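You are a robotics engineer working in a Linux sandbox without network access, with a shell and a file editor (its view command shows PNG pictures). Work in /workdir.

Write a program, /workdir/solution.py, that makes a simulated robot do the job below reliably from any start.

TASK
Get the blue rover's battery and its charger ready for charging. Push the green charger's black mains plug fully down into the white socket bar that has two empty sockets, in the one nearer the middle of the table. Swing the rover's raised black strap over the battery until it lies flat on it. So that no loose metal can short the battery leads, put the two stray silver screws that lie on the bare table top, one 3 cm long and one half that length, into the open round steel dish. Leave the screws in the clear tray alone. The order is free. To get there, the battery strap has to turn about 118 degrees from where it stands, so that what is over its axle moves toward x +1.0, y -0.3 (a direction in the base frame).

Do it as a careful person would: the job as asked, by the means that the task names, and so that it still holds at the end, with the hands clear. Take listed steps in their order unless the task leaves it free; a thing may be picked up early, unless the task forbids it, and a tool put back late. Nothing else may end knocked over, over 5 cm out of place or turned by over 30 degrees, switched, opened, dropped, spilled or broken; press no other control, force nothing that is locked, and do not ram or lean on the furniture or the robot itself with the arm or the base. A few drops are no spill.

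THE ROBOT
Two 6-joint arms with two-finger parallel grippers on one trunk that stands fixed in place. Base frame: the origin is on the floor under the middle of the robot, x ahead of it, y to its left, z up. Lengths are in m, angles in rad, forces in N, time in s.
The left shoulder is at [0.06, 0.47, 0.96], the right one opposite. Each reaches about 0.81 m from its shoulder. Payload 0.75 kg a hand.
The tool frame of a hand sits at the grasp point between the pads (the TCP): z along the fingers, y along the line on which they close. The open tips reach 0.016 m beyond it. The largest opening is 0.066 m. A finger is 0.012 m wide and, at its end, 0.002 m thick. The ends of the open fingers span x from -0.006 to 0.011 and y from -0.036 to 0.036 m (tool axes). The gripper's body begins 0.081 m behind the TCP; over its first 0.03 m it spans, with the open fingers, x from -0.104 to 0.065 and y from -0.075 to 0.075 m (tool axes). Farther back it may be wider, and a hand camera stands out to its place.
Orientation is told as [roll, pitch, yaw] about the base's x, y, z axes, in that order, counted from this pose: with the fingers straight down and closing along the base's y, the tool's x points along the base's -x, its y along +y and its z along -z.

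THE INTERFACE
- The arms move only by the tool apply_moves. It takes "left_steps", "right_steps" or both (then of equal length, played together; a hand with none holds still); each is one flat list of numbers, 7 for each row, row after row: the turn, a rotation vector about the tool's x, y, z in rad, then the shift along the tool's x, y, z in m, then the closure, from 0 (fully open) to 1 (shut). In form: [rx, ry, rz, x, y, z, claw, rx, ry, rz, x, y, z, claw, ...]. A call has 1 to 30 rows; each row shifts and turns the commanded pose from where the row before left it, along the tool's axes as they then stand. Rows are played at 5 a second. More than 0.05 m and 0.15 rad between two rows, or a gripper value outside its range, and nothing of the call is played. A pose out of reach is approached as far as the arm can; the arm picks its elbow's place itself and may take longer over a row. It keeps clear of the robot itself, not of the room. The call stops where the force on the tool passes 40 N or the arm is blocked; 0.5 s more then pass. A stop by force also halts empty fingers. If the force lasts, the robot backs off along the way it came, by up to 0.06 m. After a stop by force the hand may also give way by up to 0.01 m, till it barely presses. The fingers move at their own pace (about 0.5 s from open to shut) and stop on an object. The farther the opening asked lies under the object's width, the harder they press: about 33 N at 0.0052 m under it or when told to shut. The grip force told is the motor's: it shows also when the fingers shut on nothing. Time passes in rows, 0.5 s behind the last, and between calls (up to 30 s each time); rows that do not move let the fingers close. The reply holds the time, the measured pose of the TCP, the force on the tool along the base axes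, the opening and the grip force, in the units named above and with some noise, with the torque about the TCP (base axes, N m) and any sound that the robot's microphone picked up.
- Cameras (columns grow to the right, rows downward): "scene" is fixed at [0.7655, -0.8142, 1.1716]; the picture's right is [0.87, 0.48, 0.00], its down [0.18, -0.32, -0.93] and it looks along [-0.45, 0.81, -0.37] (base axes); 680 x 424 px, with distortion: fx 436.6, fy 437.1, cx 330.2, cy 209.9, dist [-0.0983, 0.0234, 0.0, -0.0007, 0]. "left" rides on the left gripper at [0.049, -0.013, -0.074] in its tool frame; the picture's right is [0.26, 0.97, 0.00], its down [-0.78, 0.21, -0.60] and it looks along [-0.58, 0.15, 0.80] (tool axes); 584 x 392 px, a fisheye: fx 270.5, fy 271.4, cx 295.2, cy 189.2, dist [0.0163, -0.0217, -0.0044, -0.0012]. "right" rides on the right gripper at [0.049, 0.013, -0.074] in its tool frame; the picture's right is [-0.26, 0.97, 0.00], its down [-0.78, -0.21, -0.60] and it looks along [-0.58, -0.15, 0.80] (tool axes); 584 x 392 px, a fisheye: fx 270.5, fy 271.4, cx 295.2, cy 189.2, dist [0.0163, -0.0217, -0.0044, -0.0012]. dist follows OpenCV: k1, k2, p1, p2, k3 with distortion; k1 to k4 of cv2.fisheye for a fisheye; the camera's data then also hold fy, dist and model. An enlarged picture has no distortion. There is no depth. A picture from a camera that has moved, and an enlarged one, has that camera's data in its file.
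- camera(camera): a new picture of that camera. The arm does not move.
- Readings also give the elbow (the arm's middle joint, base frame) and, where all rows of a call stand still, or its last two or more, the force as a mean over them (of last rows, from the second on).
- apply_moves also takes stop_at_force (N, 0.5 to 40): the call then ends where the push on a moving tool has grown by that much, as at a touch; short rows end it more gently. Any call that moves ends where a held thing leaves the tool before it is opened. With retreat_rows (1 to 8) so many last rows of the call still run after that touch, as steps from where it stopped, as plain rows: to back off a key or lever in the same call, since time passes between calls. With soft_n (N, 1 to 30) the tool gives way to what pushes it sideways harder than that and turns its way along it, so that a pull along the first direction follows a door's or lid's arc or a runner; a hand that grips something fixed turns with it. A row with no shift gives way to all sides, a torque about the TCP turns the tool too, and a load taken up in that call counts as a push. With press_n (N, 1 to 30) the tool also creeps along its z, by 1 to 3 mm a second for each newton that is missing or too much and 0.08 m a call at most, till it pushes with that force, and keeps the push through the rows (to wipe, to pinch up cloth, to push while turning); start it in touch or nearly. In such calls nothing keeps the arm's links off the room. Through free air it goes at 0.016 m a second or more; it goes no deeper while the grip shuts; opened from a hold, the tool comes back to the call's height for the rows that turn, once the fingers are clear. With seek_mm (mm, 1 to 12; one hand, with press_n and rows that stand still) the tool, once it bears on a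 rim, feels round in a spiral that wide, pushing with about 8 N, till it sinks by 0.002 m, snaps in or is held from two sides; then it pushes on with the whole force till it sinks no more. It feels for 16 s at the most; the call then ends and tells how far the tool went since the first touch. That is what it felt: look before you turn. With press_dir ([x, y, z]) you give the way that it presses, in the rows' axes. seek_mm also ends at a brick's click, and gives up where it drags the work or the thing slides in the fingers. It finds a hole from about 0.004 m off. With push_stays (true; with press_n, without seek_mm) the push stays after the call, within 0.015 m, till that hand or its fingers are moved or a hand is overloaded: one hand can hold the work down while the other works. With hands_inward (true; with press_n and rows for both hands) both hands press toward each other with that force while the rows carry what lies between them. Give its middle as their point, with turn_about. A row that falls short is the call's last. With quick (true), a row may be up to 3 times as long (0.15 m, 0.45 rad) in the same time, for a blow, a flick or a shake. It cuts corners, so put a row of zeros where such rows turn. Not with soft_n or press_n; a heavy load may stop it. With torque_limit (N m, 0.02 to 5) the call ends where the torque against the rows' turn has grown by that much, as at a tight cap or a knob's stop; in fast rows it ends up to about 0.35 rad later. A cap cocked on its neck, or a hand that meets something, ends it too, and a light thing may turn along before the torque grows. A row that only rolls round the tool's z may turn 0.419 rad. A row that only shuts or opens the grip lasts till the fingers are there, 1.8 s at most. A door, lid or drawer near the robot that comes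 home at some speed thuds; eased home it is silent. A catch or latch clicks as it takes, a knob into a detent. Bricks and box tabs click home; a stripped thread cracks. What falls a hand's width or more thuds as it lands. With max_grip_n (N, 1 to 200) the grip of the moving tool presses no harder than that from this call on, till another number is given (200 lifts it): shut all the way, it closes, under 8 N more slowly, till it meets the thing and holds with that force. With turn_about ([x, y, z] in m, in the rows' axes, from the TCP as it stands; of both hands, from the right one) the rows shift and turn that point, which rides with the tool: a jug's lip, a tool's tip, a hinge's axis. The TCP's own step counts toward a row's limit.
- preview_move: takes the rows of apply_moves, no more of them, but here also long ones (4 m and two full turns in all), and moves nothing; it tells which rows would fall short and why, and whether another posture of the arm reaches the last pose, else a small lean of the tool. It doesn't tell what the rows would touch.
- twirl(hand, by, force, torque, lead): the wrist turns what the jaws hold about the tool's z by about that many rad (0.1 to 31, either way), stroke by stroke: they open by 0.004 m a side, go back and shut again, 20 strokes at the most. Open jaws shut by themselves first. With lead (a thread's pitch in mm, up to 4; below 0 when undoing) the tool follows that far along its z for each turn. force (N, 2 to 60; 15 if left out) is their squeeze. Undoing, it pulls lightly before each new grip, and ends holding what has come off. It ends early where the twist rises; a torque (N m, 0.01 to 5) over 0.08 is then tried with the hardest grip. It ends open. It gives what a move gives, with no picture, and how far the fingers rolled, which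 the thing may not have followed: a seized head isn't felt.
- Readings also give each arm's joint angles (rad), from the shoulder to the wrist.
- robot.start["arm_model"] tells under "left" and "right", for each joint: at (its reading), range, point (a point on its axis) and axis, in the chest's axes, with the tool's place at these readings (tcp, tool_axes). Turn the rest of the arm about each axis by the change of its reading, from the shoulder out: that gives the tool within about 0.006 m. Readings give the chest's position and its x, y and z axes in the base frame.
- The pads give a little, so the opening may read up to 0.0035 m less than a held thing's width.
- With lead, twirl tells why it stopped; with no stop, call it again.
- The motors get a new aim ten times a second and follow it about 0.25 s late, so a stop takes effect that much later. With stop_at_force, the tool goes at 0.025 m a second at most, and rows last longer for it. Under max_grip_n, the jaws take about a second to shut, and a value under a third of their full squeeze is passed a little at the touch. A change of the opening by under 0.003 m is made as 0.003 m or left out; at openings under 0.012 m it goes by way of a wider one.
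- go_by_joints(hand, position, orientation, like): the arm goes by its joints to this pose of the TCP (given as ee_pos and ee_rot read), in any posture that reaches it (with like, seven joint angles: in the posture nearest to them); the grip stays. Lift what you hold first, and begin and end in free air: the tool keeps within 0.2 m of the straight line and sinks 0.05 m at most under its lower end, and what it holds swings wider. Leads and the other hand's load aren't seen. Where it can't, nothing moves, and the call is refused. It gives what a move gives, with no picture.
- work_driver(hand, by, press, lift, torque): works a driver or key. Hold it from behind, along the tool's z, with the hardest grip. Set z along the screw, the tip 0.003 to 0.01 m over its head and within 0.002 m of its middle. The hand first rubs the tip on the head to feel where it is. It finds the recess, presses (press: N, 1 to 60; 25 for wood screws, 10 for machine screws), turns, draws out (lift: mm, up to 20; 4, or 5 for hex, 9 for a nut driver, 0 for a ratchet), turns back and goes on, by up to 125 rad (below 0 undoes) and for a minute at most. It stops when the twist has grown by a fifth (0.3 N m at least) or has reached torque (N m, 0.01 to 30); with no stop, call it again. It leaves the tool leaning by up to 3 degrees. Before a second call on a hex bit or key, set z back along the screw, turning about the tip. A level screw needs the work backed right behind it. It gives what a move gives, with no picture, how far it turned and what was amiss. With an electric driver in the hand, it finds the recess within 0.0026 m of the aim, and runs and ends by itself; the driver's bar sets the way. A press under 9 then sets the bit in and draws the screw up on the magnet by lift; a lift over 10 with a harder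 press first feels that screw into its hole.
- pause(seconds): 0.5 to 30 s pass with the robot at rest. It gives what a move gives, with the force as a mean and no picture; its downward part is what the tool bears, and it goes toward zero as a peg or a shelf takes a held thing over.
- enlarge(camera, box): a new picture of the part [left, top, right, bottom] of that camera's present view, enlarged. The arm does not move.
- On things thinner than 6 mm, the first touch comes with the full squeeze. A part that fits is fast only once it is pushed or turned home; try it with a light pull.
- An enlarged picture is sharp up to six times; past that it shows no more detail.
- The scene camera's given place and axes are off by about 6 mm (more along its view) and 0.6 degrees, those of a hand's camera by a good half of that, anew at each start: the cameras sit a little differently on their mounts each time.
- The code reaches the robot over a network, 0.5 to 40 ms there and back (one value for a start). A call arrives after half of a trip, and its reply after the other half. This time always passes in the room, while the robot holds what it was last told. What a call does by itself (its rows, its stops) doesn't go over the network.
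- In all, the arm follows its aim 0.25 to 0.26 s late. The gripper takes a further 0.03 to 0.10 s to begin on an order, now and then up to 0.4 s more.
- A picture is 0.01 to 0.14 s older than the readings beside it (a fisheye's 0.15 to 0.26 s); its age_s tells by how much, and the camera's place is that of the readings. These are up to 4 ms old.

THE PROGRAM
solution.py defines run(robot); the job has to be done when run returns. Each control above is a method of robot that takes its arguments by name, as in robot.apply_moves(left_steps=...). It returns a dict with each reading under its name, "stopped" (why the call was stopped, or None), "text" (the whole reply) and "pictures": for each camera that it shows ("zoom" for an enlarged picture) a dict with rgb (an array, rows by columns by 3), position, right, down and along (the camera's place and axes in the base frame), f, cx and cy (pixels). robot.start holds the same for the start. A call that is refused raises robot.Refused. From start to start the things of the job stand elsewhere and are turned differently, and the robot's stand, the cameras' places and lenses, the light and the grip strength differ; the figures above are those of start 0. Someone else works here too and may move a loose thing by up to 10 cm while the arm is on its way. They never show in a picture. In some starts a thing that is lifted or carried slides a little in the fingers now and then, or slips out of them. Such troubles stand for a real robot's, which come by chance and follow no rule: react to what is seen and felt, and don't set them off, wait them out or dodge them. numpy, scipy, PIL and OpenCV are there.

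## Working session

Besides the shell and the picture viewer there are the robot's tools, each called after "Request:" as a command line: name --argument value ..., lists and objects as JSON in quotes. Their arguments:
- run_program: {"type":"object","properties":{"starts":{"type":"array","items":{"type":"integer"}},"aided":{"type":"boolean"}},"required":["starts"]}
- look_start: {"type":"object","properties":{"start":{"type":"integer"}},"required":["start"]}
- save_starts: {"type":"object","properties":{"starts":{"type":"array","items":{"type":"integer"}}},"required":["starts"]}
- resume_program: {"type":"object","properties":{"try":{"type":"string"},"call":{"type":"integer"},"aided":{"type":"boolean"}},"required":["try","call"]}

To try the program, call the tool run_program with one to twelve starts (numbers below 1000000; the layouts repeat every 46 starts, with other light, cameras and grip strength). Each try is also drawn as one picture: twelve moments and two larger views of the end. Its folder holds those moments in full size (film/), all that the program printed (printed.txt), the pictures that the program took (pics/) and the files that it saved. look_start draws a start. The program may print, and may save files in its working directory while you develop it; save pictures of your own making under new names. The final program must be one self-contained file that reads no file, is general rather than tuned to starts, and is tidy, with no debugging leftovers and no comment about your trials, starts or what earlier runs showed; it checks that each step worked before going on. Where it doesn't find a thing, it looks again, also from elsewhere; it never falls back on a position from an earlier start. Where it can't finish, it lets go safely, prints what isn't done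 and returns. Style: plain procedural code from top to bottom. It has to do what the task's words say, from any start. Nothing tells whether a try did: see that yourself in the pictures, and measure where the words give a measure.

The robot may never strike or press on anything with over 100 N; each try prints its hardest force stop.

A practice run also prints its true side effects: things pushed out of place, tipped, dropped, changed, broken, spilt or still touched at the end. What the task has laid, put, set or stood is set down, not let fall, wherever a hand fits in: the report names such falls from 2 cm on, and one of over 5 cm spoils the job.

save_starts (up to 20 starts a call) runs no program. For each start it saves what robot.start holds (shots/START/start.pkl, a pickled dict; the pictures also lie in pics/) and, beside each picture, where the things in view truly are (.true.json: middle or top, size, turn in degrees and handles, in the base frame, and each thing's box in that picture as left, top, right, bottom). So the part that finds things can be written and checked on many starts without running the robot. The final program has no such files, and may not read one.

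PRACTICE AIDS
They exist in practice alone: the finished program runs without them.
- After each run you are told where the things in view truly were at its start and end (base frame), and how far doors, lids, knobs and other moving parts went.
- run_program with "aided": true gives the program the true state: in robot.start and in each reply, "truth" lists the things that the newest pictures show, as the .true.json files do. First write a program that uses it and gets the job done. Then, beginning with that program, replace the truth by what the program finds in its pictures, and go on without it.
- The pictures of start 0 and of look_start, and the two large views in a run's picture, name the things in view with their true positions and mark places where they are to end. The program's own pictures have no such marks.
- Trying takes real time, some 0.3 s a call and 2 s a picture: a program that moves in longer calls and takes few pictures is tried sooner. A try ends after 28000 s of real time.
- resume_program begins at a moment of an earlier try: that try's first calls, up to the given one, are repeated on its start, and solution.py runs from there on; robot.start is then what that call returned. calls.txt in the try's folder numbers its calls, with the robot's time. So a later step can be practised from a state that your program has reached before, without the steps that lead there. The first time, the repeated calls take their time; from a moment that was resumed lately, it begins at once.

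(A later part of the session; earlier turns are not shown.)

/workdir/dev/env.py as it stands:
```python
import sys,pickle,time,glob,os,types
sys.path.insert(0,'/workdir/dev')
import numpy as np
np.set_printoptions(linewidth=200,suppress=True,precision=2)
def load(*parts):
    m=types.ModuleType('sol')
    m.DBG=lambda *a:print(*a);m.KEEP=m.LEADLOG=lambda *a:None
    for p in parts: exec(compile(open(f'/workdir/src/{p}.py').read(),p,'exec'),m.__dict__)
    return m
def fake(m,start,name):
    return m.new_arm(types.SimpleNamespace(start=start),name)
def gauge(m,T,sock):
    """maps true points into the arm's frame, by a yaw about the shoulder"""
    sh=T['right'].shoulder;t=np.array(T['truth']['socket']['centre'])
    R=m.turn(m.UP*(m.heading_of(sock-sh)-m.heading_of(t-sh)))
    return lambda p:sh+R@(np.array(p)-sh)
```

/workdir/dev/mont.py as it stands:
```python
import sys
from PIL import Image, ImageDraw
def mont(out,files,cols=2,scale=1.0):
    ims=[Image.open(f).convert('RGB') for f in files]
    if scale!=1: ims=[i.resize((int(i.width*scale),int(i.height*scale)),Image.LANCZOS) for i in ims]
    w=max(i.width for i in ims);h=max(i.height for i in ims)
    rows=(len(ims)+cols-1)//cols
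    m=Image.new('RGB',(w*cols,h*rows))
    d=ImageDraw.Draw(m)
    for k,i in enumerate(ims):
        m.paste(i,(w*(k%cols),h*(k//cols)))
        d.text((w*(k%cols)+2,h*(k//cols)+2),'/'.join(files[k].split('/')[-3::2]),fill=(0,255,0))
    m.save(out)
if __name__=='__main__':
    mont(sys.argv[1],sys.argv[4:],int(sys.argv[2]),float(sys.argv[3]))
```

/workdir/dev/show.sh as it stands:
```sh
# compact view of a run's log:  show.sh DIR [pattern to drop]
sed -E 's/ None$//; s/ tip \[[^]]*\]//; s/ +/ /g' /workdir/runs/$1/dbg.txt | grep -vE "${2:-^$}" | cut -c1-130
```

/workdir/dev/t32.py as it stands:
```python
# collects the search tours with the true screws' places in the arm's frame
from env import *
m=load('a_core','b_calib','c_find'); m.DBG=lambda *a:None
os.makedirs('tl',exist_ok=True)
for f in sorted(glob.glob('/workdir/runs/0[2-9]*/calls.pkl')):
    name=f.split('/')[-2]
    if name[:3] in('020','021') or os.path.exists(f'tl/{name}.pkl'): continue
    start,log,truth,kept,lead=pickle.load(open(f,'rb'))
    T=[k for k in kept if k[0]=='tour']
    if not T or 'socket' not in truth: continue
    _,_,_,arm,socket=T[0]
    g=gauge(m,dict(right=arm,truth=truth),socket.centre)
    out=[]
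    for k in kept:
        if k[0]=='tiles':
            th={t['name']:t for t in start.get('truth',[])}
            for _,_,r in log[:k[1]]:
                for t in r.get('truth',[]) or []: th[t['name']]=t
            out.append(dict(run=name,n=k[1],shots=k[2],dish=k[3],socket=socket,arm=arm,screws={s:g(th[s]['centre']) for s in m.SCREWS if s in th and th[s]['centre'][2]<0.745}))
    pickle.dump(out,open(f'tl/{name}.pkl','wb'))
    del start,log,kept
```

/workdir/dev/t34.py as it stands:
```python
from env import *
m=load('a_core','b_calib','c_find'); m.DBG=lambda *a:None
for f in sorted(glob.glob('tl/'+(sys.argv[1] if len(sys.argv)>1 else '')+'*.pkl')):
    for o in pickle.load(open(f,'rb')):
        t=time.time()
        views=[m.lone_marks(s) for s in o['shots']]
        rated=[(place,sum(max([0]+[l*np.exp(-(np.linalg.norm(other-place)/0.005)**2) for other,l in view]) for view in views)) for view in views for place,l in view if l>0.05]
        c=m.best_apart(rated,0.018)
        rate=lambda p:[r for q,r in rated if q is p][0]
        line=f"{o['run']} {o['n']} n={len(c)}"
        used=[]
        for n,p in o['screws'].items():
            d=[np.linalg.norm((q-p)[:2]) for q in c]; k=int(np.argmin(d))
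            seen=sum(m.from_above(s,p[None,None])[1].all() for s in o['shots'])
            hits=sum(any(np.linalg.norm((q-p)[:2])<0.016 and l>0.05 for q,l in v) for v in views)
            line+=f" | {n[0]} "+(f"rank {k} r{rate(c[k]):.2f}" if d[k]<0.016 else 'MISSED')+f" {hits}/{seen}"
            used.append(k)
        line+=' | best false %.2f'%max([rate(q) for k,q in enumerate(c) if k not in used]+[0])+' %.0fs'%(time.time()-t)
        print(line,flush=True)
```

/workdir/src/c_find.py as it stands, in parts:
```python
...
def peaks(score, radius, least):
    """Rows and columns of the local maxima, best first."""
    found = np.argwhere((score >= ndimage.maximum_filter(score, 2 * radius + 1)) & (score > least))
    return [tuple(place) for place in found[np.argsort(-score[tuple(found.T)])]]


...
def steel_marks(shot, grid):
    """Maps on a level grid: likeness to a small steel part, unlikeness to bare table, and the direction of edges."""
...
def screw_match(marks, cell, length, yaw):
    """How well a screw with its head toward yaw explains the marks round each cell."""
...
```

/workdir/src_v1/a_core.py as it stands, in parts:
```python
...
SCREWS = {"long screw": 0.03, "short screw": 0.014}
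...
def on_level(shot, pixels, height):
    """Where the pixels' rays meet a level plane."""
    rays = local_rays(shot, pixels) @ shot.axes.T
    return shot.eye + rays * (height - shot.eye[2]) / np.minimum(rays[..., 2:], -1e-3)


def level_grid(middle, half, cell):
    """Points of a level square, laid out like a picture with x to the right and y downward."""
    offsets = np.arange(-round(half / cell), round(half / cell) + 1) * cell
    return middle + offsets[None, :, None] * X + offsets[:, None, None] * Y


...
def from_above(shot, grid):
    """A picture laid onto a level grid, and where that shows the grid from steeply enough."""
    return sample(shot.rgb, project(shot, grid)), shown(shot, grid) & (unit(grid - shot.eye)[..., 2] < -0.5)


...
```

Request:
run_program --starts '[39,37,29,0,24]' --aided true

```text
start 39: the program ran to its end; ended at 498 s after 322 calls; force stops 1, the hardest at 43 N; side effects: none; picture: runs/030_start39/film.png
truly, at the start (base frame, m): battery charger plug middle [0.505, -0.269, 0.761], turned -68.0 degrees; socket middle [0.352, -0.31, 0.768], turned 90.0 degrees; battery strap middle [0.472, 0.259, 0.88], turned to 120.0 degrees (shut -3.0, open 170.0); long screw middle [0.574, -0.111, 0.742], turned -131.0 degrees; steel parts dish middle [0.59, -0.25, 0.752], turned 90.0 degrees; short screw middle [0.518, -0.348, 0.742], turned 36.0 degrees; balance wire middle [0.45, 0.121, 0.798]; balance wire middle [0.453, 0.119, 0.799]; balance wire middle [0.456, 0.118, 0.798]; balance wire middle [0.458, 0.118, 0.798]; battery power lead middle [0.484, 0.092, 0.799]; start button middle [0.407, -0.038, 0.788], slid to -0.0 (shut 0.0, open 0.002); battery return lead middle [0.495, 0.09, 0.796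]; balance board middle [0.34, 0.055, 0.744], turned 90.0 degrees; balance board lead middle [0.344, 0.011, 0.746]; charger mode switch middle [0.407, -0.08, 0.789], slid to 0.0 (shut 0.0, open 0.01)
truly, at the end (base frame, m): battery charger plug middle [0.352, -0.31, 0.782], turned 90.0 degrees; socket middle [0.352, -0.31, 0.768], turned 90.0 degrees; battery strap middle [0.519, 0.246, 0.852], turned to -0.4 degrees (shut -3.0, open 170.0); long screw middle [0.584, -0.262, 0.749], turned -158.0 degrees; steel parts dish middle [0.59, -0.25, 0.752], turned 90.0 degrees; short screw middle [0.588, -0.246, 0.749], turned 34.0 degrees; slotted wall panel middle [0.408, 0.331, 0.849], turned 76.0 degrees; motor nut middle [0.427, 0.262, 0.827], turned 76.0 degrees; motor nut middle [0.419, 0.234, 0.827], turned 76.0 degrees; battery charger cord middle [0.399, -0.252, 0.779]; rover battery middle [0.518, 0.266, 0.839], turned 76.0 degrees; drive wheel middle [0.395, 0.255, 0.778], turned to 0.0 degrees (shut 0.0, open 360.0); rover chassis middle [0.56, 0.396, 0.805], turned 76.0 degrees; organiser lid middle [0.525, 0.623, 0.818], turned to 91.0 degrees (shut 0.0, open 92.0); controller module middle [0.595, 0.338, 0.849], turned 76.0 degrees; timber stand middle [0.524, 0.281, 0.776], turned 76.0 degrees
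truly, parts that move: battery strap turns from -3 (shut) to 170 (open) degrees: 120 at the start, -0.4 to 120 on the way, -0.4 at the end; start button slides from 0 (shut) to 2 (open) mm: -0 at the start, -0 to -0 on the way, -0 at the end; charger mode switch slides from 0 (shut) to 10 (open) mm: 0 at the start, 0 to 0 on the way, 0 at the end; drive wheel turns from 0 (shut) to 360 (open) degrees: 0 at the start, 0 to 0 on the way, 0 at the end; organiser lid turns from 0 (shut) to 92 (open) degrees: 91 at the start, 91 to 91 on the way, 91 at the end; drive wheel turns from 0 (shut) to 360 (open) degrees: 0 at the start, 0 to 0 on the way, 0 at the end; drive wheel turns from 0 (shut) to 360 (open) degrees: 0 at the start, 0 to 0 on the way, 0 at the end; drive wheel turns from 0 (shut) to 360 (open) degrees: 0 at the start, 0 to 0 on the way, 0 at the end

start 37: the program ran to its end; ended at 721 s after 440 calls; force stops 0; side effects: none; picture: runs/030_start37/film.png
truly, at the start (base frame, m): battery charger plug middle [0.555, -0.385, 0.761], turned -107.0 degrees; socket middle [0.352, -0.36, 0.768], turned 90.0 degrees; battery strap middle [0.472, 0.209, 0.88], turned to 120.0 degrees (shut -3.0, open 170.0); long screw middle [0.551, -0.168, 0.742], turned -97.0 degrees; steel parts dish middle [0.588, -0.284, 0.752], turned 51.0 degrees; short screw middle [0.436, -0.51, 0.742], turned -175.0 degrees; motor nut middle [0.417, 0.186, 0.827], turned 75.0 degrees; motor nut middle [0.441, 0.178, 0.827], turned 75.0 degrees; balance wire middle [0.45, 0.071, 0.798]; balance wire middle [0.453, 0.069, 0.799]; balance wire middle [0.456, 0.068, 0.798]; balance wire middle [0.458, 0.068, 0.798]; balance board middle [0.34, 0.005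, 0.744], turned 90.0 degrees; slotted wall panel middle [0.407, 0.283, 0.849], turned 75.0 degrees; battery power lead middle [0.484, 0.042, 0.799]; drive wheel middle [0.393, 0.208, 0.778], turned to 0.0 degrees (shut 0.0, open 360.0)
truly, at the end (base frame, m): battery charger plug middle [0.352, -0.36, 0.781], turned 90.0 degrees; socket middle [0.352, -0.36, 0.768], turned 90.0 degrees; battery strap middle [0.519, 0.196, 0.852], turned to -0.4 degrees (shut -3.0, open 170.0); long screw middle [0.577, -0.281, 0.749], turned -162.0 degrees; steel parts dish middle [0.588, -0.284, 0.752], turned 51.0 degrees; short screw middle [0.586, -0.295, 0.749], turned -171.0 degrees; slotted wall panel middle [0.408, 0.281, 0.849], turned 76.0 degrees; organiser lid middle [0.525, 0.573, 0.818], turned to 91.0 degrees (shut 0.0, open 92.0); battery charger cord middle [0.419, -0.306, 0.759]; motor nut middle [0.427, 0.213, 0.827], turned 76.0 degrees; motor nut middle [0.452, 0.207, 0.827], turned 76.0 degrees; motor nut middle [0.418, 0.184, 0.827], turned 76.0 degrees; rover battery middle [0.518, 0.216, 0.839], turned 76.0 degrees; rover chassis middle [0.56, 0.346, 0.805], turned 76.0 degrees; controller module middle [0.594, 0.288, 0.849], turned 76.0 degrees; motor nut middle [0.443, 0.176, 0.827], turned 76.0 degrees
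truly, parts that move: battery strap turns from -3 (shut) to 170 (open) degrees: 120 at the start, -0.4 to 120 on the way, -0.4 at the end; drive wheel turns from 0 (shut) to 360 (open) degrees: 0 at the start, 0 to 0 on the way, 0 at the end; reverse switch slides from 0 (shut) to 3 (open) mm: 0 at the start, 0 to 0 on the way, 0 at the end; organiser lid turns from 0 (shut) to 92 (open) degrees: 91 at the start, 91 to 91 on the way, 91 at the end; drive wheel turns from 0 (shut) to 360 (open) degrees: 0 at the start, 0 to 0 on the way, 0 at the end; drive wheel turns from 0 (shut) to 360 (open) degrees: 0 at the start, 0 to 0 on the way, 0 at the end; charge current dial turns from 0 (shut) to 180 (open) degrees: 0 at the start, 0 to 0 on the way, 0 at the end; drive wheel turns from 0 (shut) to 360 (open) degrees: 0 at the start, 0 to 0 on the way, 0 at the end

start 29: the program ran to its end; ended at 483 s after 307 calls; force stops 0; side effects: none; picture: runs/030_start29/film.png
truly, at the start (base frame, m): battery charger plug middle [0.477, -0.159, 0.761], turned -75.0 degrees; socket middle [0.352, -0.26, 0.768], turned 90.0 degrees; battery strap middle [0.472, 0.309, 0.88], turned to 120.0 degrees (shut -3.0, open 170.0); long screw middle [0.541, -0.094, 0.742], turned -33.0 degrees; steel parts dish middle [0.572, -0.224, 0.752], turned -74.0 degrees; short screw middle [0.466, -0.275, 0.742], turned -129.0 degrees; charge current dial middle [0.408, -0.071, 0.793], turned to 0.0 degrees (shut 0.0, open 180.0); balance wire middle [0.45, 0.171, 0.798]; battery charger cord middle [0.424, -0.174, 0.764]; balance wire middle [0.453, 0.169, 0.799]; balance wire middle [0.456, 0.168, 0.798]; balance wire middle [0.458, 0.168, 0.798]; battery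 power lead middle [0.484, 0.142, 0.799]; balance board middle [0.34, 0.105, 0.744], turned 90.0 degrees; charger mode switch middle [0.407, -0.03, 0.789], slid to 0.0 (shut 0.0, open 0.01); start button middle [0.407, 0.012, 0.788], slid to -0.0 (shut 0.0, open 0.002)
truly, at the end (base frame, m): battery charger plug middle [0.352, -0.26, 0.782], turned 90.0 degrees; socket middle [0.352, -0.26, 0.768], turned 90.0 degrees; battery strap middle [0.518, 0.296, 0.852], turned to -0.4 degrees (shut -3.0, open 170.0); long screw middle [0.575, -0.216, 0.749], turned 26.0 degrees; steel parts dish middle [0.572, -0.224, 0.752], turned -74.0 degrees; short screw middle [0.576, -0.232, 0.749], turned -155.0 degrees; slotted wall panel middle [0.407, 0.382, 0.849], turned 76.0 degrees; motor nut middle [0.426, 0.314, 0.827], turned 76.0 degrees; motor nut middle [0.418, 0.285, 0.827], turned 76.0 degrees; drive wheel middle [0.394, 0.307, 0.778], turned to 0.0 degrees (shut 0.0, open 360.0); rover battery middle [0.517, 0.317, 0.839], turned 76.0 degrees; rover chassis middle [0.559, 0.447, 0.805], turned 76.0 degrees; controller module middle [0.594, 0.388, 0.849], turned 76.0 degrees; timber stand middle [0.524, 0.331, 0.776], turned 76.0 degrees; organiser lid middle [0.525, 0.673, 0.818], turned to 91.0 degrees (shut 0.0, open 92.0); battery charger cord middle [0.43, -0.205, 0.768]
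truly, parts that move: battery strap turns from -3 (shut) to 170 (open) degrees: 120 at the start, -0.4 to 120 on the way, -0.4 at the end; charge current dial turns from 0 (shut) to 180 (open) degrees: 0 at the start, 0 to 0 on the way, 0 at the end; charger mode switch slides from 0 (shut) to 10 (open) mm: 0 at the start, 0 to 0 on the way, 0 at the end; start button slides from 0 (shut) to 2 (open) mm: -0 at the start, -0 to -0 on the way, -0 at the end; drive wheel turns from 0 (shut) to 360 (open) degrees: 0 at the start, 0 to 0 on the way, 0 at the end; drive wheel turns from 0 (shut) to 360 (open) degrees: 0 at the start, 0 to 0 on the way, 0 at the end; drive wheel turns from 0 (shut) to 360 (open) degrees: 0 at the start, 0 to 0 on the way, 0 at the end; organiser lid turns from 0 (shut) to 92 (open) degrees: 91 at the start, 91 to 91 on the way, 91 at the end

start 0: the program ran to its end; ended at 476 s after 308 calls; force stops 0; side effects: none; picture: runs/030_start0/film.png
truly, at the start (base frame, m): battery charger plug middle [0.516, -0.228, 0.761], turned -20.0 degrees; socket middle [0.402, -0.31, 0.768], turned 90.0 degrees; battery strap middle [0.522, 0.259, 0.88], turned to 120.0 degrees (shut -3.0, open 170.0); long screw middle [0.581, -0.152, 0.742], turned -73.0 degrees; steel parts dish middle [0.619, -0.243, 0.752], turned 154.0 degrees; short screw middle [0.492, -0.411, 0.742], turned 83.0 degrees; balance wire middle [0.5, 0.121, 0.798]; balance wire middle [0.503, 0.119, 0.799]; balance wire middle [0.506, 0.118, 0.798]; balance wire middle [0.508, 0.118, 0.798]; balance board middle [0.39, 0.055, 0.744], turned 90.0 degrees; start button middle [0.457, -0.038, 0.788], slid to -0.0 (shut 0.0, open 0.002); balance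 board lead middle [0.394, 0.011, 0.746]; battery power lead middle [0.534, 0.092, 0.799]; battery return lead middle [0.545, 0.09, 0.796]; charger mode switch middle [0.457, -0.08, 0.789], slid to 0.0 (shut 0.0, open 0.01)
truly, at the end (base frame, m): battery charger plug middle [0.402, -0.31, 0.782], turned 90.0 degrees; socket middle [0.402, -0.31, 0.768], turned 90.0 degrees; battery strap middle [0.569, 0.246, 0.852], turned to -0.4 degrees (shut -3.0, open 170.0); long screw middle [0.607, -0.24, 0.749], turned -175.0 degrees; steel parts dish middle [0.619, -0.243, 0.752], turned 154.0 degrees; short screw middle [0.617, -0.252, 0.749], turned 22.0 degrees; slotted wall panel middle [0.458, 0.331, 0.849], turned 76.0 degrees; drive wheel middle [0.444, 0.256, 0.778], turned to 0.0 degrees (shut 0.0, open 360.0); rover battery middle [0.568, 0.267, 0.839], turned 76.0 degrees; battery charger cord middle [0.478, -0.252, 0.768]; rover chassis middle [0.609, 0.397, 0.805], turned 76.0 degrees; organiser lid middle [0.575, 0.623, 0.818], turned to 91.0 degrees (shut 0.0, open 92.0); controller module middle [0.644, 0.338, 0.849], turned 76.0 degrees; terminal block middle [0.502, 0.652, 0.75], turned 33.0 degrees; timber stand middle [0.574, 0.281, 0.776], turned 76.0 degrees; terminal block middle [0.492, 0.684, 0.75], turned 45.0 degrees
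truly, parts that move: battery strap turns from -3 (shut) to 170 (open) degrees: 120 at the start, -0.4 to 120 on the way, -0.4 at the end; start button slides from 0 (shut) to 2 (open) mm: -0 at the start, -0 to -0 on the way, -0 at the end; charger mode switch slides from 0 (shut) to 10 (open) mm: 0 at the start, 0 to 0 on the way, 0 at the end; drive wheel turns from 0 (shut) to 360 (open) degrees: 0 at the start, 0 to 0 on the way, 0 at the end; drive wheel turns from 0 (shut) to 360 (open) degrees: 0 at the start, 0 to 0 on the way, 0 at the end; drive wheel turns from 0 (shut) to 360 (open) degrees: 0 at the start, 0 to 0 on the way, 0 at the end; organiser lid turns from 0 (shut) to 92 (open) degrees: 91 at the start, 91 to 91 on the way, 91 at the end; drive wheel turns from 0 (shut) to 360 (open) degrees: 0 at the start, 0 to 0 on the way, 0 at the end

start 24: the program ran to its end; ended at 454 s after 291 calls; force stops 0; side effects: none; picture: runs/030_start24/film.png
truly, at the start (base frame, m): battery charger plug middle [0.48, -0.238, 0.761], turned 134.0 degrees; socket middle [0.352, -0.31, 0.768], turned 90.0 degrees; battery strap middle [0.472, 0.259, 0.88], turned to 120.0 degrees (shut -3.0, open 170.0); long screw middle [0.63, -0.155, 0.742], turned 129.0 degrees; steel parts dish middle [0.572, -0.249, 0.752], turned -84.0 degrees; short screw middle [0.412, -0.376, 0.742], turned 80.0 degrees; balance wire middle [0.45, 0.121, 0.798]; balance wire middle [0.453, 0.119, 0.799]; balance wire middle [0.456, 0.118, 0.798]; balance wire middle [0.458, 0.118, 0.798]; start button middle [0.407, -0.038, 0.788], slid to -0.0 (shut 0.0, open 0.002); battery power lead middle [0.484, 0.092, 0.799]; battery return lead middle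 [0.495, 0.09, 0.796]; motor nut middle [0.417, 0.236, 0.827], turned 75.0 degrees; balance board middle [0.34, 0.055, 0.744], turned 90.0 degrees; charger mode switch middle [0.407, -0.08, 0.789], slid to 0.0 (shut 0.0, open 0.01)
truly, at the end (base frame, m): battery charger plug middle [0.352, -0.31, 0.782], turned 90.0 degrees; socket middle [0.352, -0.31, 0.768], turned 90.0 degrees; battery strap middle [0.519, 0.246, 0.852], turned to -0.4 degrees (shut -3.0, open 170.0); long screw middle [0.567, -0.252, 0.749], turned -166.0 degrees; steel parts dish middle [0.572, -0.249, 0.752], turned -84.0 degrees; short screw middle [0.57, -0.239, 0.749], turned 140.0 degrees; slotted wall panel middle [0.408, 0.331, 0.849], turned 76.0 degrees; motor nut middle [0.427, 0.263, 0.827], turned 76.0 degrees; motor nut middle [0.418, 0.234, 0.827], turned 76.0 degrees; rover battery middle [0.518, 0.266, 0.839], turned 76.0 degrees; drive wheel middle [0.394, 0.255, 0.778], turned to 0.0 degrees (shut 0.0, open 360.0); rover chassis middle [0.56, 0.397, 0.805], turned 76.0 degrees; organiser lid middle [0.525, 0.623, 0.818], turned to 91.0 degrees (shut 0.0, open 92.0); controller module middle [0.595, 0.338, 0.849], turned 76.0 degrees; battery charger cord middle [0.426, -0.253, 0.77]; timber stand middle [0.524, 0.281, 0.776], turned 76.0 degrees
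truly, parts that move: battery strap turns from -3 (shut) to 170 (open) degrees: 120 at the start, -0.4 to 120 on the way, -0.4 at the end; start button slides from 0 (shut) to 2 (open) mm: -0 at the start, -0 to -0 on the way, -0 at the end; charger mode switch slides from 0 (shut) to 10 (open) mm: 0 at the start, 0 to 0 on the way, 0 at the end; drive wheel turns from 0 (shut) to 360 (open) degrees: 0 at the start, 0 to 0 on the way, 0 at the end; drive wheel turns from 0 (shut) to 360 (open) degrees: 0 at the start, 0 to 0 on the way, 0 at the end; drive wheel turns from 0 (shut) to 360 (open) degrees: 0 at the start, 0 to 0 on the way, 0 at the end; organiser lid turns from 0 (shut) to 92 (open) degrees: 91 at the start, 91 to 91 on the way, 91 at the end; drive wheel turns from 0 (shut) to 360 (open) degrees: 0 at the start, 0 to 0 on the way, 0 at the end
```

```bash
cd /workdir && cp dev/clean_v1.py solution.py; sh dev/show.sh 030_start37 '^[0-9]+ (over|push|above|in |refit|strap|level|sockets|touch|soft|shut|lifted| true|plug)' | cut -c1-100 | tail -32; sh dev/show.sh 030_start39 | grep -E "aloft|push|stop| in " | cut -c1-90; cd dev; python3 t32.py; python3 t34.py 030
```

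```text
204 dish [ 0.595 -0.297 0.763] 0.8124
213 screw long screw [ 0.5599 -0.1785 0.742 ] 78 0.554 0.6465
213 glints 0.3874 0.0616
213 grasp skew 0 pitch -2 roll 0 over -0.0558 [ 0.53 1.09 0.79 0.04 1.23 -0.85]
218 screw long screw [ 0.5594 -0.178 0.742 ] 78 0.7775 0.7775
231 true long screw [0.551, -0.168, 0.742] -97.0 3
234 true long screw [0.551, -0.167, 0.742] -102.0 3
239 dish [ 0.592 -0.297 0.763] 0.6288
250 dish [ 0.595 -0.296 0.763] 0.7897
250 filled 151.5625
259 screw short screw [ 0.4772 -0.5177 0.742 ] 0 0.1988 0.2666
268 screw short screw [ 0.3026 -0.5847 0.742 ] 90 0.1829 0.2389
277 screw short screw [ 0.7651 -0.4695 0.742 ] 342 0.1722 0.3204
286 screw short screw [ 0.7439 -0.4841 0.742 ] 294 0.1755 0.2077
295 screw long screw [ 0.3658 -0.6161 0.742 ] 0 0.0866 0.0413
304 screw long screw [ 0.5555 -0.5553 0.742 ] 0 -0.0 -0.0334
349 dish [ 0.594 -0.296 0.763] 0.7561
358 screw short screw [ 0.6567 -0.0839 0.742 ] 108 0.0456 0.1011
367 screw short screw [ 0.6075 -0.4578 0.742 ] 174 0.1561 -0.0201
376 screw long screw [ 0.7483 -0.1959 0.742 ] 90 0.3059 0.3356
385 screw short screw [ 0.5999 -0.6125 0.742 ] 342 0.1319 0.181
394 screw short screw [0.5069 0.0638 0.742 ] 294 0.0775 0.1742
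403 screw short screw [ 0.4376 -0.5187 0.742 ] 6 0.4708 0.4862
403 glints 0.1358 0.3262
403 grasp skew 0 pitch 0 roll 0 over -0.016 [-0.13 0.51 1.97 0. 0.66 -0.23]
407 screw short screw [ 0.4361 -0.5192 0.742 ] 186 0.7104 0.7104
419 true short screw [0.436, -0.51, 0.742] -175.0 6
422 true short screw [0.435, -0.507, 0.743] -177.0 11
427 dish [ 0.592 -0.297 0.763] 0.5268
438 dish [ 0.595 -0.296 0.763] 0.7857
438 filled 241.125
113 aloft
127 in 17.3 err [3.1 2.2 8.3] F [2.4, 2.3, 25.9] w 0.0349
135 in 17.4 err [ 2.4 -0.7 8.4] F [3.1, 2.6, 28.4] w 0.0349
143 in 12.8 err [ 0.8 -0.3 3.8] F [2.2, 3.0, 10.7] w 0.0349
144 push 4.0 err [2.1 0.2 6. ] F [-0.3, 2.5, 20.2] w 0.0349
145 push 3.6 err [2.5 0.2 7.1] F [0.9, 3.2, 24.2] w 0.0349
146 push 3.3 err [2.9 0.6 8.3] F [-0.9, 1.6, 28.0] w 0.0349
158 push 4.3 err [0.7 1.9 6.3] F [1.1, 0.0, 23.2] w 0.0125
159 push 4.1 err [1.3 2.2 7.6] F [-0.5, -1.9, 26.0] w 0.0125
160 push 3.8 err [1.6 2.4 8.8] F [1.9, -0.4, 27.3] w 0.0125
161 push 3.4 err [2.2 2.6 9.9] F [0.4, -1.5, 31.5] w 0.0128
162 push 3.2 err [ 2.8 2.8 11.2] F [-2.5, -1.7, 34.6] w 0.0128
170 push 3.1 err [0.7 0.1 5.1] F [1.3, 1.5, 24.8] w 0.0125
171 push 3.0 err [1.3 0.3 6.5] F [-0.6, 1.0, 27.2] w 0.0125
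172 push 2.2 err [1.6 0.2 7.2] F [-2.6, 0.2, 24.7] w 0.0125
173 push 0.8 err [2. 0.3 7.3] F [-3.5, 0.7, 26.9] w 0.0125
174 push -0.2 snap err [2.2 0.4 7.8] F [-1.4, -0.2, 25.5] w 0.0125
175 push -0.8 snap err [2.5 0.7 8.7] F [-2.1, -0.2, 26.5] w 0.0125
176 push -1.2 snap err [3.4 1. 9.8] F [1.4, 0.6, 31.9] w 0.0125
177 push -1.3 snap err [ 3.8 1.2 11.2] F [-2.6, -0.6, 36.6] w 0.0125
178 stop stopped in row 1 (right hand): the force on the tool passed its limit at 43 N (th
178 push -0.9 snap err [0. 0. 0.] F [-1.8, -1.8, 4.4] w 0.0122 stopped in row 1 (right han
262 in dish err [-3.3 -0.1 -2.5] F [-11.1, -5.9, 4.9] w 0.0045
310 in dish err [2.4 0.6 2.2] F [7.1, 3.1, 5.0] w 0.0048
030_start0 206 n=23 | l rank 0 r2.05 6/6 | s rank 2 r0.49 3/4 | best false 0.84 7s
030_start24 196 n=18 | l rank 1 r1.09 3/5 | s rank 0 r1.30 4/4 | best false 0.47 7s
030_start29 216 n=23 | l rank 0 r1.30 5/7 | s rank 1 r1.23 4/5 | best false 0.57 6s
030_start37 204 n=21 | l rank 0 r2.25 5/6 | s rank 13 r0.20 1/3 | best false 0.62 6s
030_start37 349 n=18 | s rank 11 r0.13 1/3 | best false 0.36 6s
030_start39 227 n=16 | l rank 1 r1.08 4/7 | s rank 0 r1.16 4/4 | best false 0.66 6s
```

```bash
cd /workdir && P=runs/030_start39/pics; ls $P | grep png | sed 's/.png//' | tr '\n' ' ' | cut -c300-900; cat > dev/t39.py <<'E'
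from env import *
from PIL import Image
m=load('a_core','b_calib','c_find'); m.DBG=lambda *a:None
rowsim=[]
for o in pickle.load(open('tl/030_start37.pkl','rb')):
    p=o['screws']['short screw']; grid=m.level_grid(p,0.035,0.0005)
    row=[]
    for s in o['shots']:
        rgb,seen=m.from_above(s,grid)
        if seen[70,70]:
            big=m.level_grid(p,0.1,0.0005); st,cl=[x[130:271,130:271] for x in m.steel_marks(s,big)[:2]]
            row.append(np.hstack([rgb,np.repeat(np.uint8(cl*255)[...,None],3,2),np.repeat(np.uint8(np.clip(st,0,1)*255)[...,None],3,2)]))
    rowsim.append(np.hstack(row[:3]))
Image.fromarray(np.vstack(rowsim)).save('b.png')
E
cd dev && python3 t39.py
```

```text
m 132_zoom 145_zoom 156_zoom 164_zoom 216_zoom 219_zoom 222_zoom 226_zoom 229_zoom 232_zoom 235_zoom 239_zoom 242_zoom 245_zoom 248_zoom 251_zoom 255_zoom 258_zoom 261_zoom 265_zoom 268_zoom 271_zoom 276_zoom 289_zoom 292_zoom 298_right 306_zoom 309_zoom 312_zoom 316_zoom 319_zoom 324_zoom 340_zoom 343_zoom 348_right 357_zoom 360_zoom 
```

View /workdir/dev/b.png

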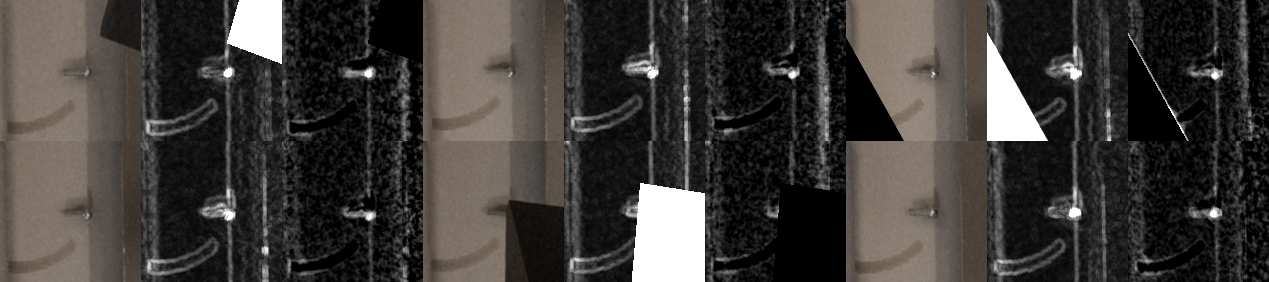

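```bash
cd /workdir/dev && cat > t40.py <<'E'
from env import *
import cv2
from scipy import ndimage
m=load('a_core','b_calib','c_find'); m.DBG=lambda *a:None
def cands(shots):
    cell=0.001
    middles=np.array([m.on_level(s,np.array(s.rgb.shape[1::-1])/2,m.TABLE+0.002) for s in shots]).round(3)
    low=middles.min(axis=0)
    size=np.round((middles.max(axis=0)-low)[1::-1]/cell).astype(int)+341
    total,count=np.zeros((4,*size),np.float32),np.zeros(size,np.float32)
    for s,mid in zip(shots,middles):
        grid=m.level_grid(mid,0.17,cell/2)
        seen=cv2.erode(np.uint8(m.from_above(s,grid)[1]),np.ones((9,9)))[::2,::2]
        marks=np.array([cv2.GaussianBlur(k,(3,3),0)[::2,::2] for k in m.steel_marks(s,grid)])
        c,r=np.round((mid-low)[:2]/cell).astype(int)
        total[:,r:r+341,c:c+341]+=marks*seen; count[r:r+341,c:c+341]+=seen
    marks=total/np.maximum(count,1); marks[1][count==0]=1
    score=np.max([m.screw_match(marks,cell,L,yaw) for L in m.SCREWS.values() for yaw in np.arange(24)*np.pi/12],axis=0)
    score=score*np.where(count>1,1,0.7)
    return [(low+np.array([c-170,r-170,0])*cell,score[r,c]) for r,c in m.peaks(score,15,0.1)]
for f in sorted(glob.glob('tl/'+(sys.argv[1] if len(sys.argv)>1 else '')+'*.pkl')):
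    for o in pickle.load(open(f,'rb')):
        t=time.time()
        c=[(p,s) for p,s in cands(o['shots']) if 0.25<np.linalg.norm((p-o['arm'].shoulder)[:2])<0.76 and np.linalg.norm((p-o['dish'])[:2])>0.0405]
        line=f"{o['run']} {o['n']} n={len(c)}"
        used=[]
        for n,p in o['screws'].items():
            d=[np.linalg.norm((q-p)[:2]) for q,_ in c]; k=int(np.argmin(d))
            line+=f" | {n[0]} "+(f"rank {k} r{c[k][1]:.2f}" if d[k]<0.016 else 'MISSED')
            used.append(k)
        line+=' | best false %.2f'%max([q[1] for k,q in enumerate(c) if k not in used]+[0])+' %.0fs'%(time.time()-t)
        print(line,flush=True)
E
python3 t40.py; cd ..; P=runs/030_start39/pics; python3 dev/mont.py dev/a.png 4 0.55 $P/{145,156,164,222}_zoom.png
```

```text
022_start2 163 n=106 | l rank 1 r0.49 | s rank 0 r0.54 | best false 0.43 11s
022_start28 176 n=118 | l rank 0 r0.51 | s rank 1 r0.45 | best false 0.45 10s
022_start3 182 n=104 | l rank 1 r0.55 | s rank 0 r0.60 | best false 0.45 11s
022_start4 217 n=118 | l rank 1 r0.49 | s rank 0 r0.54 | best false 0.40 8s
022_start6 215 n=115 | l rank 4 r0.42 | s rank 0 r0.52 | best false 0.47 7s
022_start9 171 n=109 | l rank 0 r0.54 | s rank 1 r0.42 | best false 0.40 7s
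023_start11 198 n=132 | l rank 0 r0.59 | s rank 1 r0.58 | best false 0.41 10s
023_start13 207 n=104 | l rank 0 r0.56 | s rank 1 r0.46 | best false 0.42 8s
023_start14 208 n=106 | l rank 0 r0.53 | s rank 4 r0.36 | best false 0.41 8s
023_start16 191 n=117 | l rank 0 r0.58 | s rank 1 r0.53 | best false 0.37 11s
023_start17 196 n=106 | l rank 0 r0.57 | s rank 1 r0.55 | best false 0.41 10s
023_start19 179 n=119 | l rank 1 r0.44 | s rank 0 r0.55 | best false 0.41 9s
024_start20 184 n=114 | l rank 0 r0.51 | s rank 6 r0.36 | best false 0.45 7s
024_start21 275 n=99 | l rank 0 r0.60 | s rank 1 r0.57 | best false 0.44 7s
024_start22 191 n=114 | l rank 0 r0.47 | s rank 1 r0.44 | best false 0.42 7s
024_start23 183 n=117 | l rank 2 r0.43 | s rank 0 r0.47 | best false 0.43 7s
024_start25 190 n=118 | l rank 2 r0.49 | s rank 0 r0.55 | best false 0.52 10s
024_start26 186 n=108 | l rank 0 r0.55 | s rank 2 r0.40 | best false 0.43 7s
024_start27 194 n=122 | l rank 0 r0.49 | s rank 1 r0.45 | best false 0.40 11s
024_start29 201 n=100 | l rank 2 r0.44 | s rank 28 r0.27 | best false 0.47 8s
027_start30 221 n=102 | l rank 1 r0.56 | s rank 0 r0.57 | best false 0.41 7s
027_start37 199 n=105 | l rank 1 r0.51 | s rank 34 r0.26 | best false 0.51 6s
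027_start37 324 n=98 | s rank 21 r0.29 | best false 0.41 9s
027_start39 516 n=114 | l rank 1 r0.51 | s rank 0 r0.54 | best false 0.41 8s
030_start0 206 n=128 | l rank 0 r0.50 | s rank 3 r0.40 | best false 0.43 11s
030_start24 196 n=127 | l rank 0 r0.53 | s rank 1 r0.48 | best false 0.38 13s
030_start29 216 n=127 | l rank 1 r0.48 | s rank 14 r0.34 | best false 0.48 9s
030_start37 204 n=132 | l rank 0 r0.58 | s rank 6 r0.36 | best false 0.45 12s
030_start37 349 n=105 | s rank 6 r0.34 | best false 0.43 13s
030_start39 227 n=129 | l rank 1 r0.47 | s rank 0 r0.51 | best false 0.44 14s
```

View /workdir/dev/a.png

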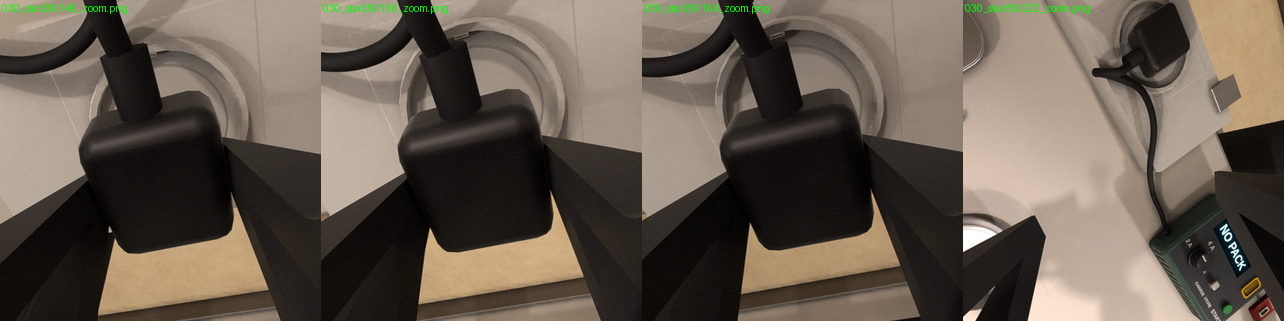

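```bash
cd /workdir && ls && ls src dev && wc -l src/* && cat dev/build.sh && cat dev/strip.py
```

```text
__pycache__
clean.py
dev
pics
runs
shots
solution.py
src
src_v1
start0
dev:
a.png
a0.png
a5.png
anchor.py
b.png
ba.py
ba0.txt
ba1.txt
ba2.txt
body.py
body_grasp.py
build.sh
c.png
cl
clean_v1.py
env.py
fing.py
fing2.py
fitk.py
fits.pkl
geo.py
grasps.py
lib0.py
lib1.py
m0.png
m12.png
m18.png
m24.png
m6.png
mkres.py
mont.py
rows.pkl
show.sh
strip.py
summ.py
t1.py
t10.py
t11.py
t12.py
t13.py
t14.py
t15.py
t16.py
t17.py
t18.py
t19.py
t2.py
t20.py
t21.py
t22.py
t23.py
t24.py
t25.py
t26.py
t27.py
t28.py
t28b.py
t29.py
t3.py
t30.py
t31.py
t32.py
t33.py
t34.py
t35.py
t36.py
t37.py
t38.py
t39.py
t4.py
t40.py
t5.py
t6.py
t7.py
t8.py
t9.py
tl
tr.py
wrap.py

src:
a_core.py
b_calib.py
c_find.py
d_strap.py
e_plug.py
f_screw.py
z_main.py
z_res.py
z_test.py
z_tour.py
  385 src/a_core.py
  102 src/b_calib.py
  321 src/c_find.py
  133 src/d_strap.py
  233 src/e_plug.py
  234 src/f_screw.py
   32 src/z_main.py
   65 src/z_res.py
   15 src/z_test.py
   20 src/z_tour.py
 1540 total
cd /workdir && cat src/a_core.py src/b_calib.py src/c_find.py src/d_strap.py $(ls src/e_*.py src/f_*.py 2>/dev/null) src/${1:-z_main}.py dev/wrap.py > solution.py && python3 -m py_compile solution.py
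"""Builds the final solution.py: the sources without the logging lines."""
import re,ast,subprocess
src=''.join(open(f'/workdir/src/{p}.py').read() for p in ('a_core','b_calib','c_find','d_strap','e_plug','f_screw','z_main'))
lines=[l for l in src.splitlines() if not re.match(r'\s*(DBG|KEEP|LEADLOG|STATE|SCENE)\(|\s*arm\.dbg =',l)]
out=re.sub(r'\n{4,}','\n\n\n','\n'.join(lines)).rstrip()+'\n'
tree=ast.parse(out)
defined={n.name for n in tree.body if isinstance(n,(ast.FunctionDef,ast.ClassDef))}
for n in tree.body:
    if isinstance(n,ast.Assign):
        defined|={x.id for t in n.targets for x in ast.walk(t) if isinstance(x,ast.Name)}
used={x.id for x in ast.walk(tree) if isinstance(x,ast.Name) and isinstance(x.ctx,ast.Load)}
print('unused:',defined-used-{'run'},'lines',out.count('\n'),'longest',max(map(len,lines)))
for f in tree.body:
    if isinstance(f,ast.FunctionDef):
        st={x.id for x in ast.walk(f) if isinstance(x,ast.Name) and isinstance(x.ctx,ast.Store)}|{a.arg for a in f.args.args}
        ld={x.id for x in ast.walk(f) if isinstance(x,ast.Name) and isinstance(x.ctx,ast.Load)}
        if st-ld-{'_'}: print(f.name,'unused locals',st-ld-{'_'})
assert not re.search(r'DBG|KEEP|LEADLOG|STATE\(|SCENE|truth|open\(',out)
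open('/workdir/clean.py','w').write(out)
```

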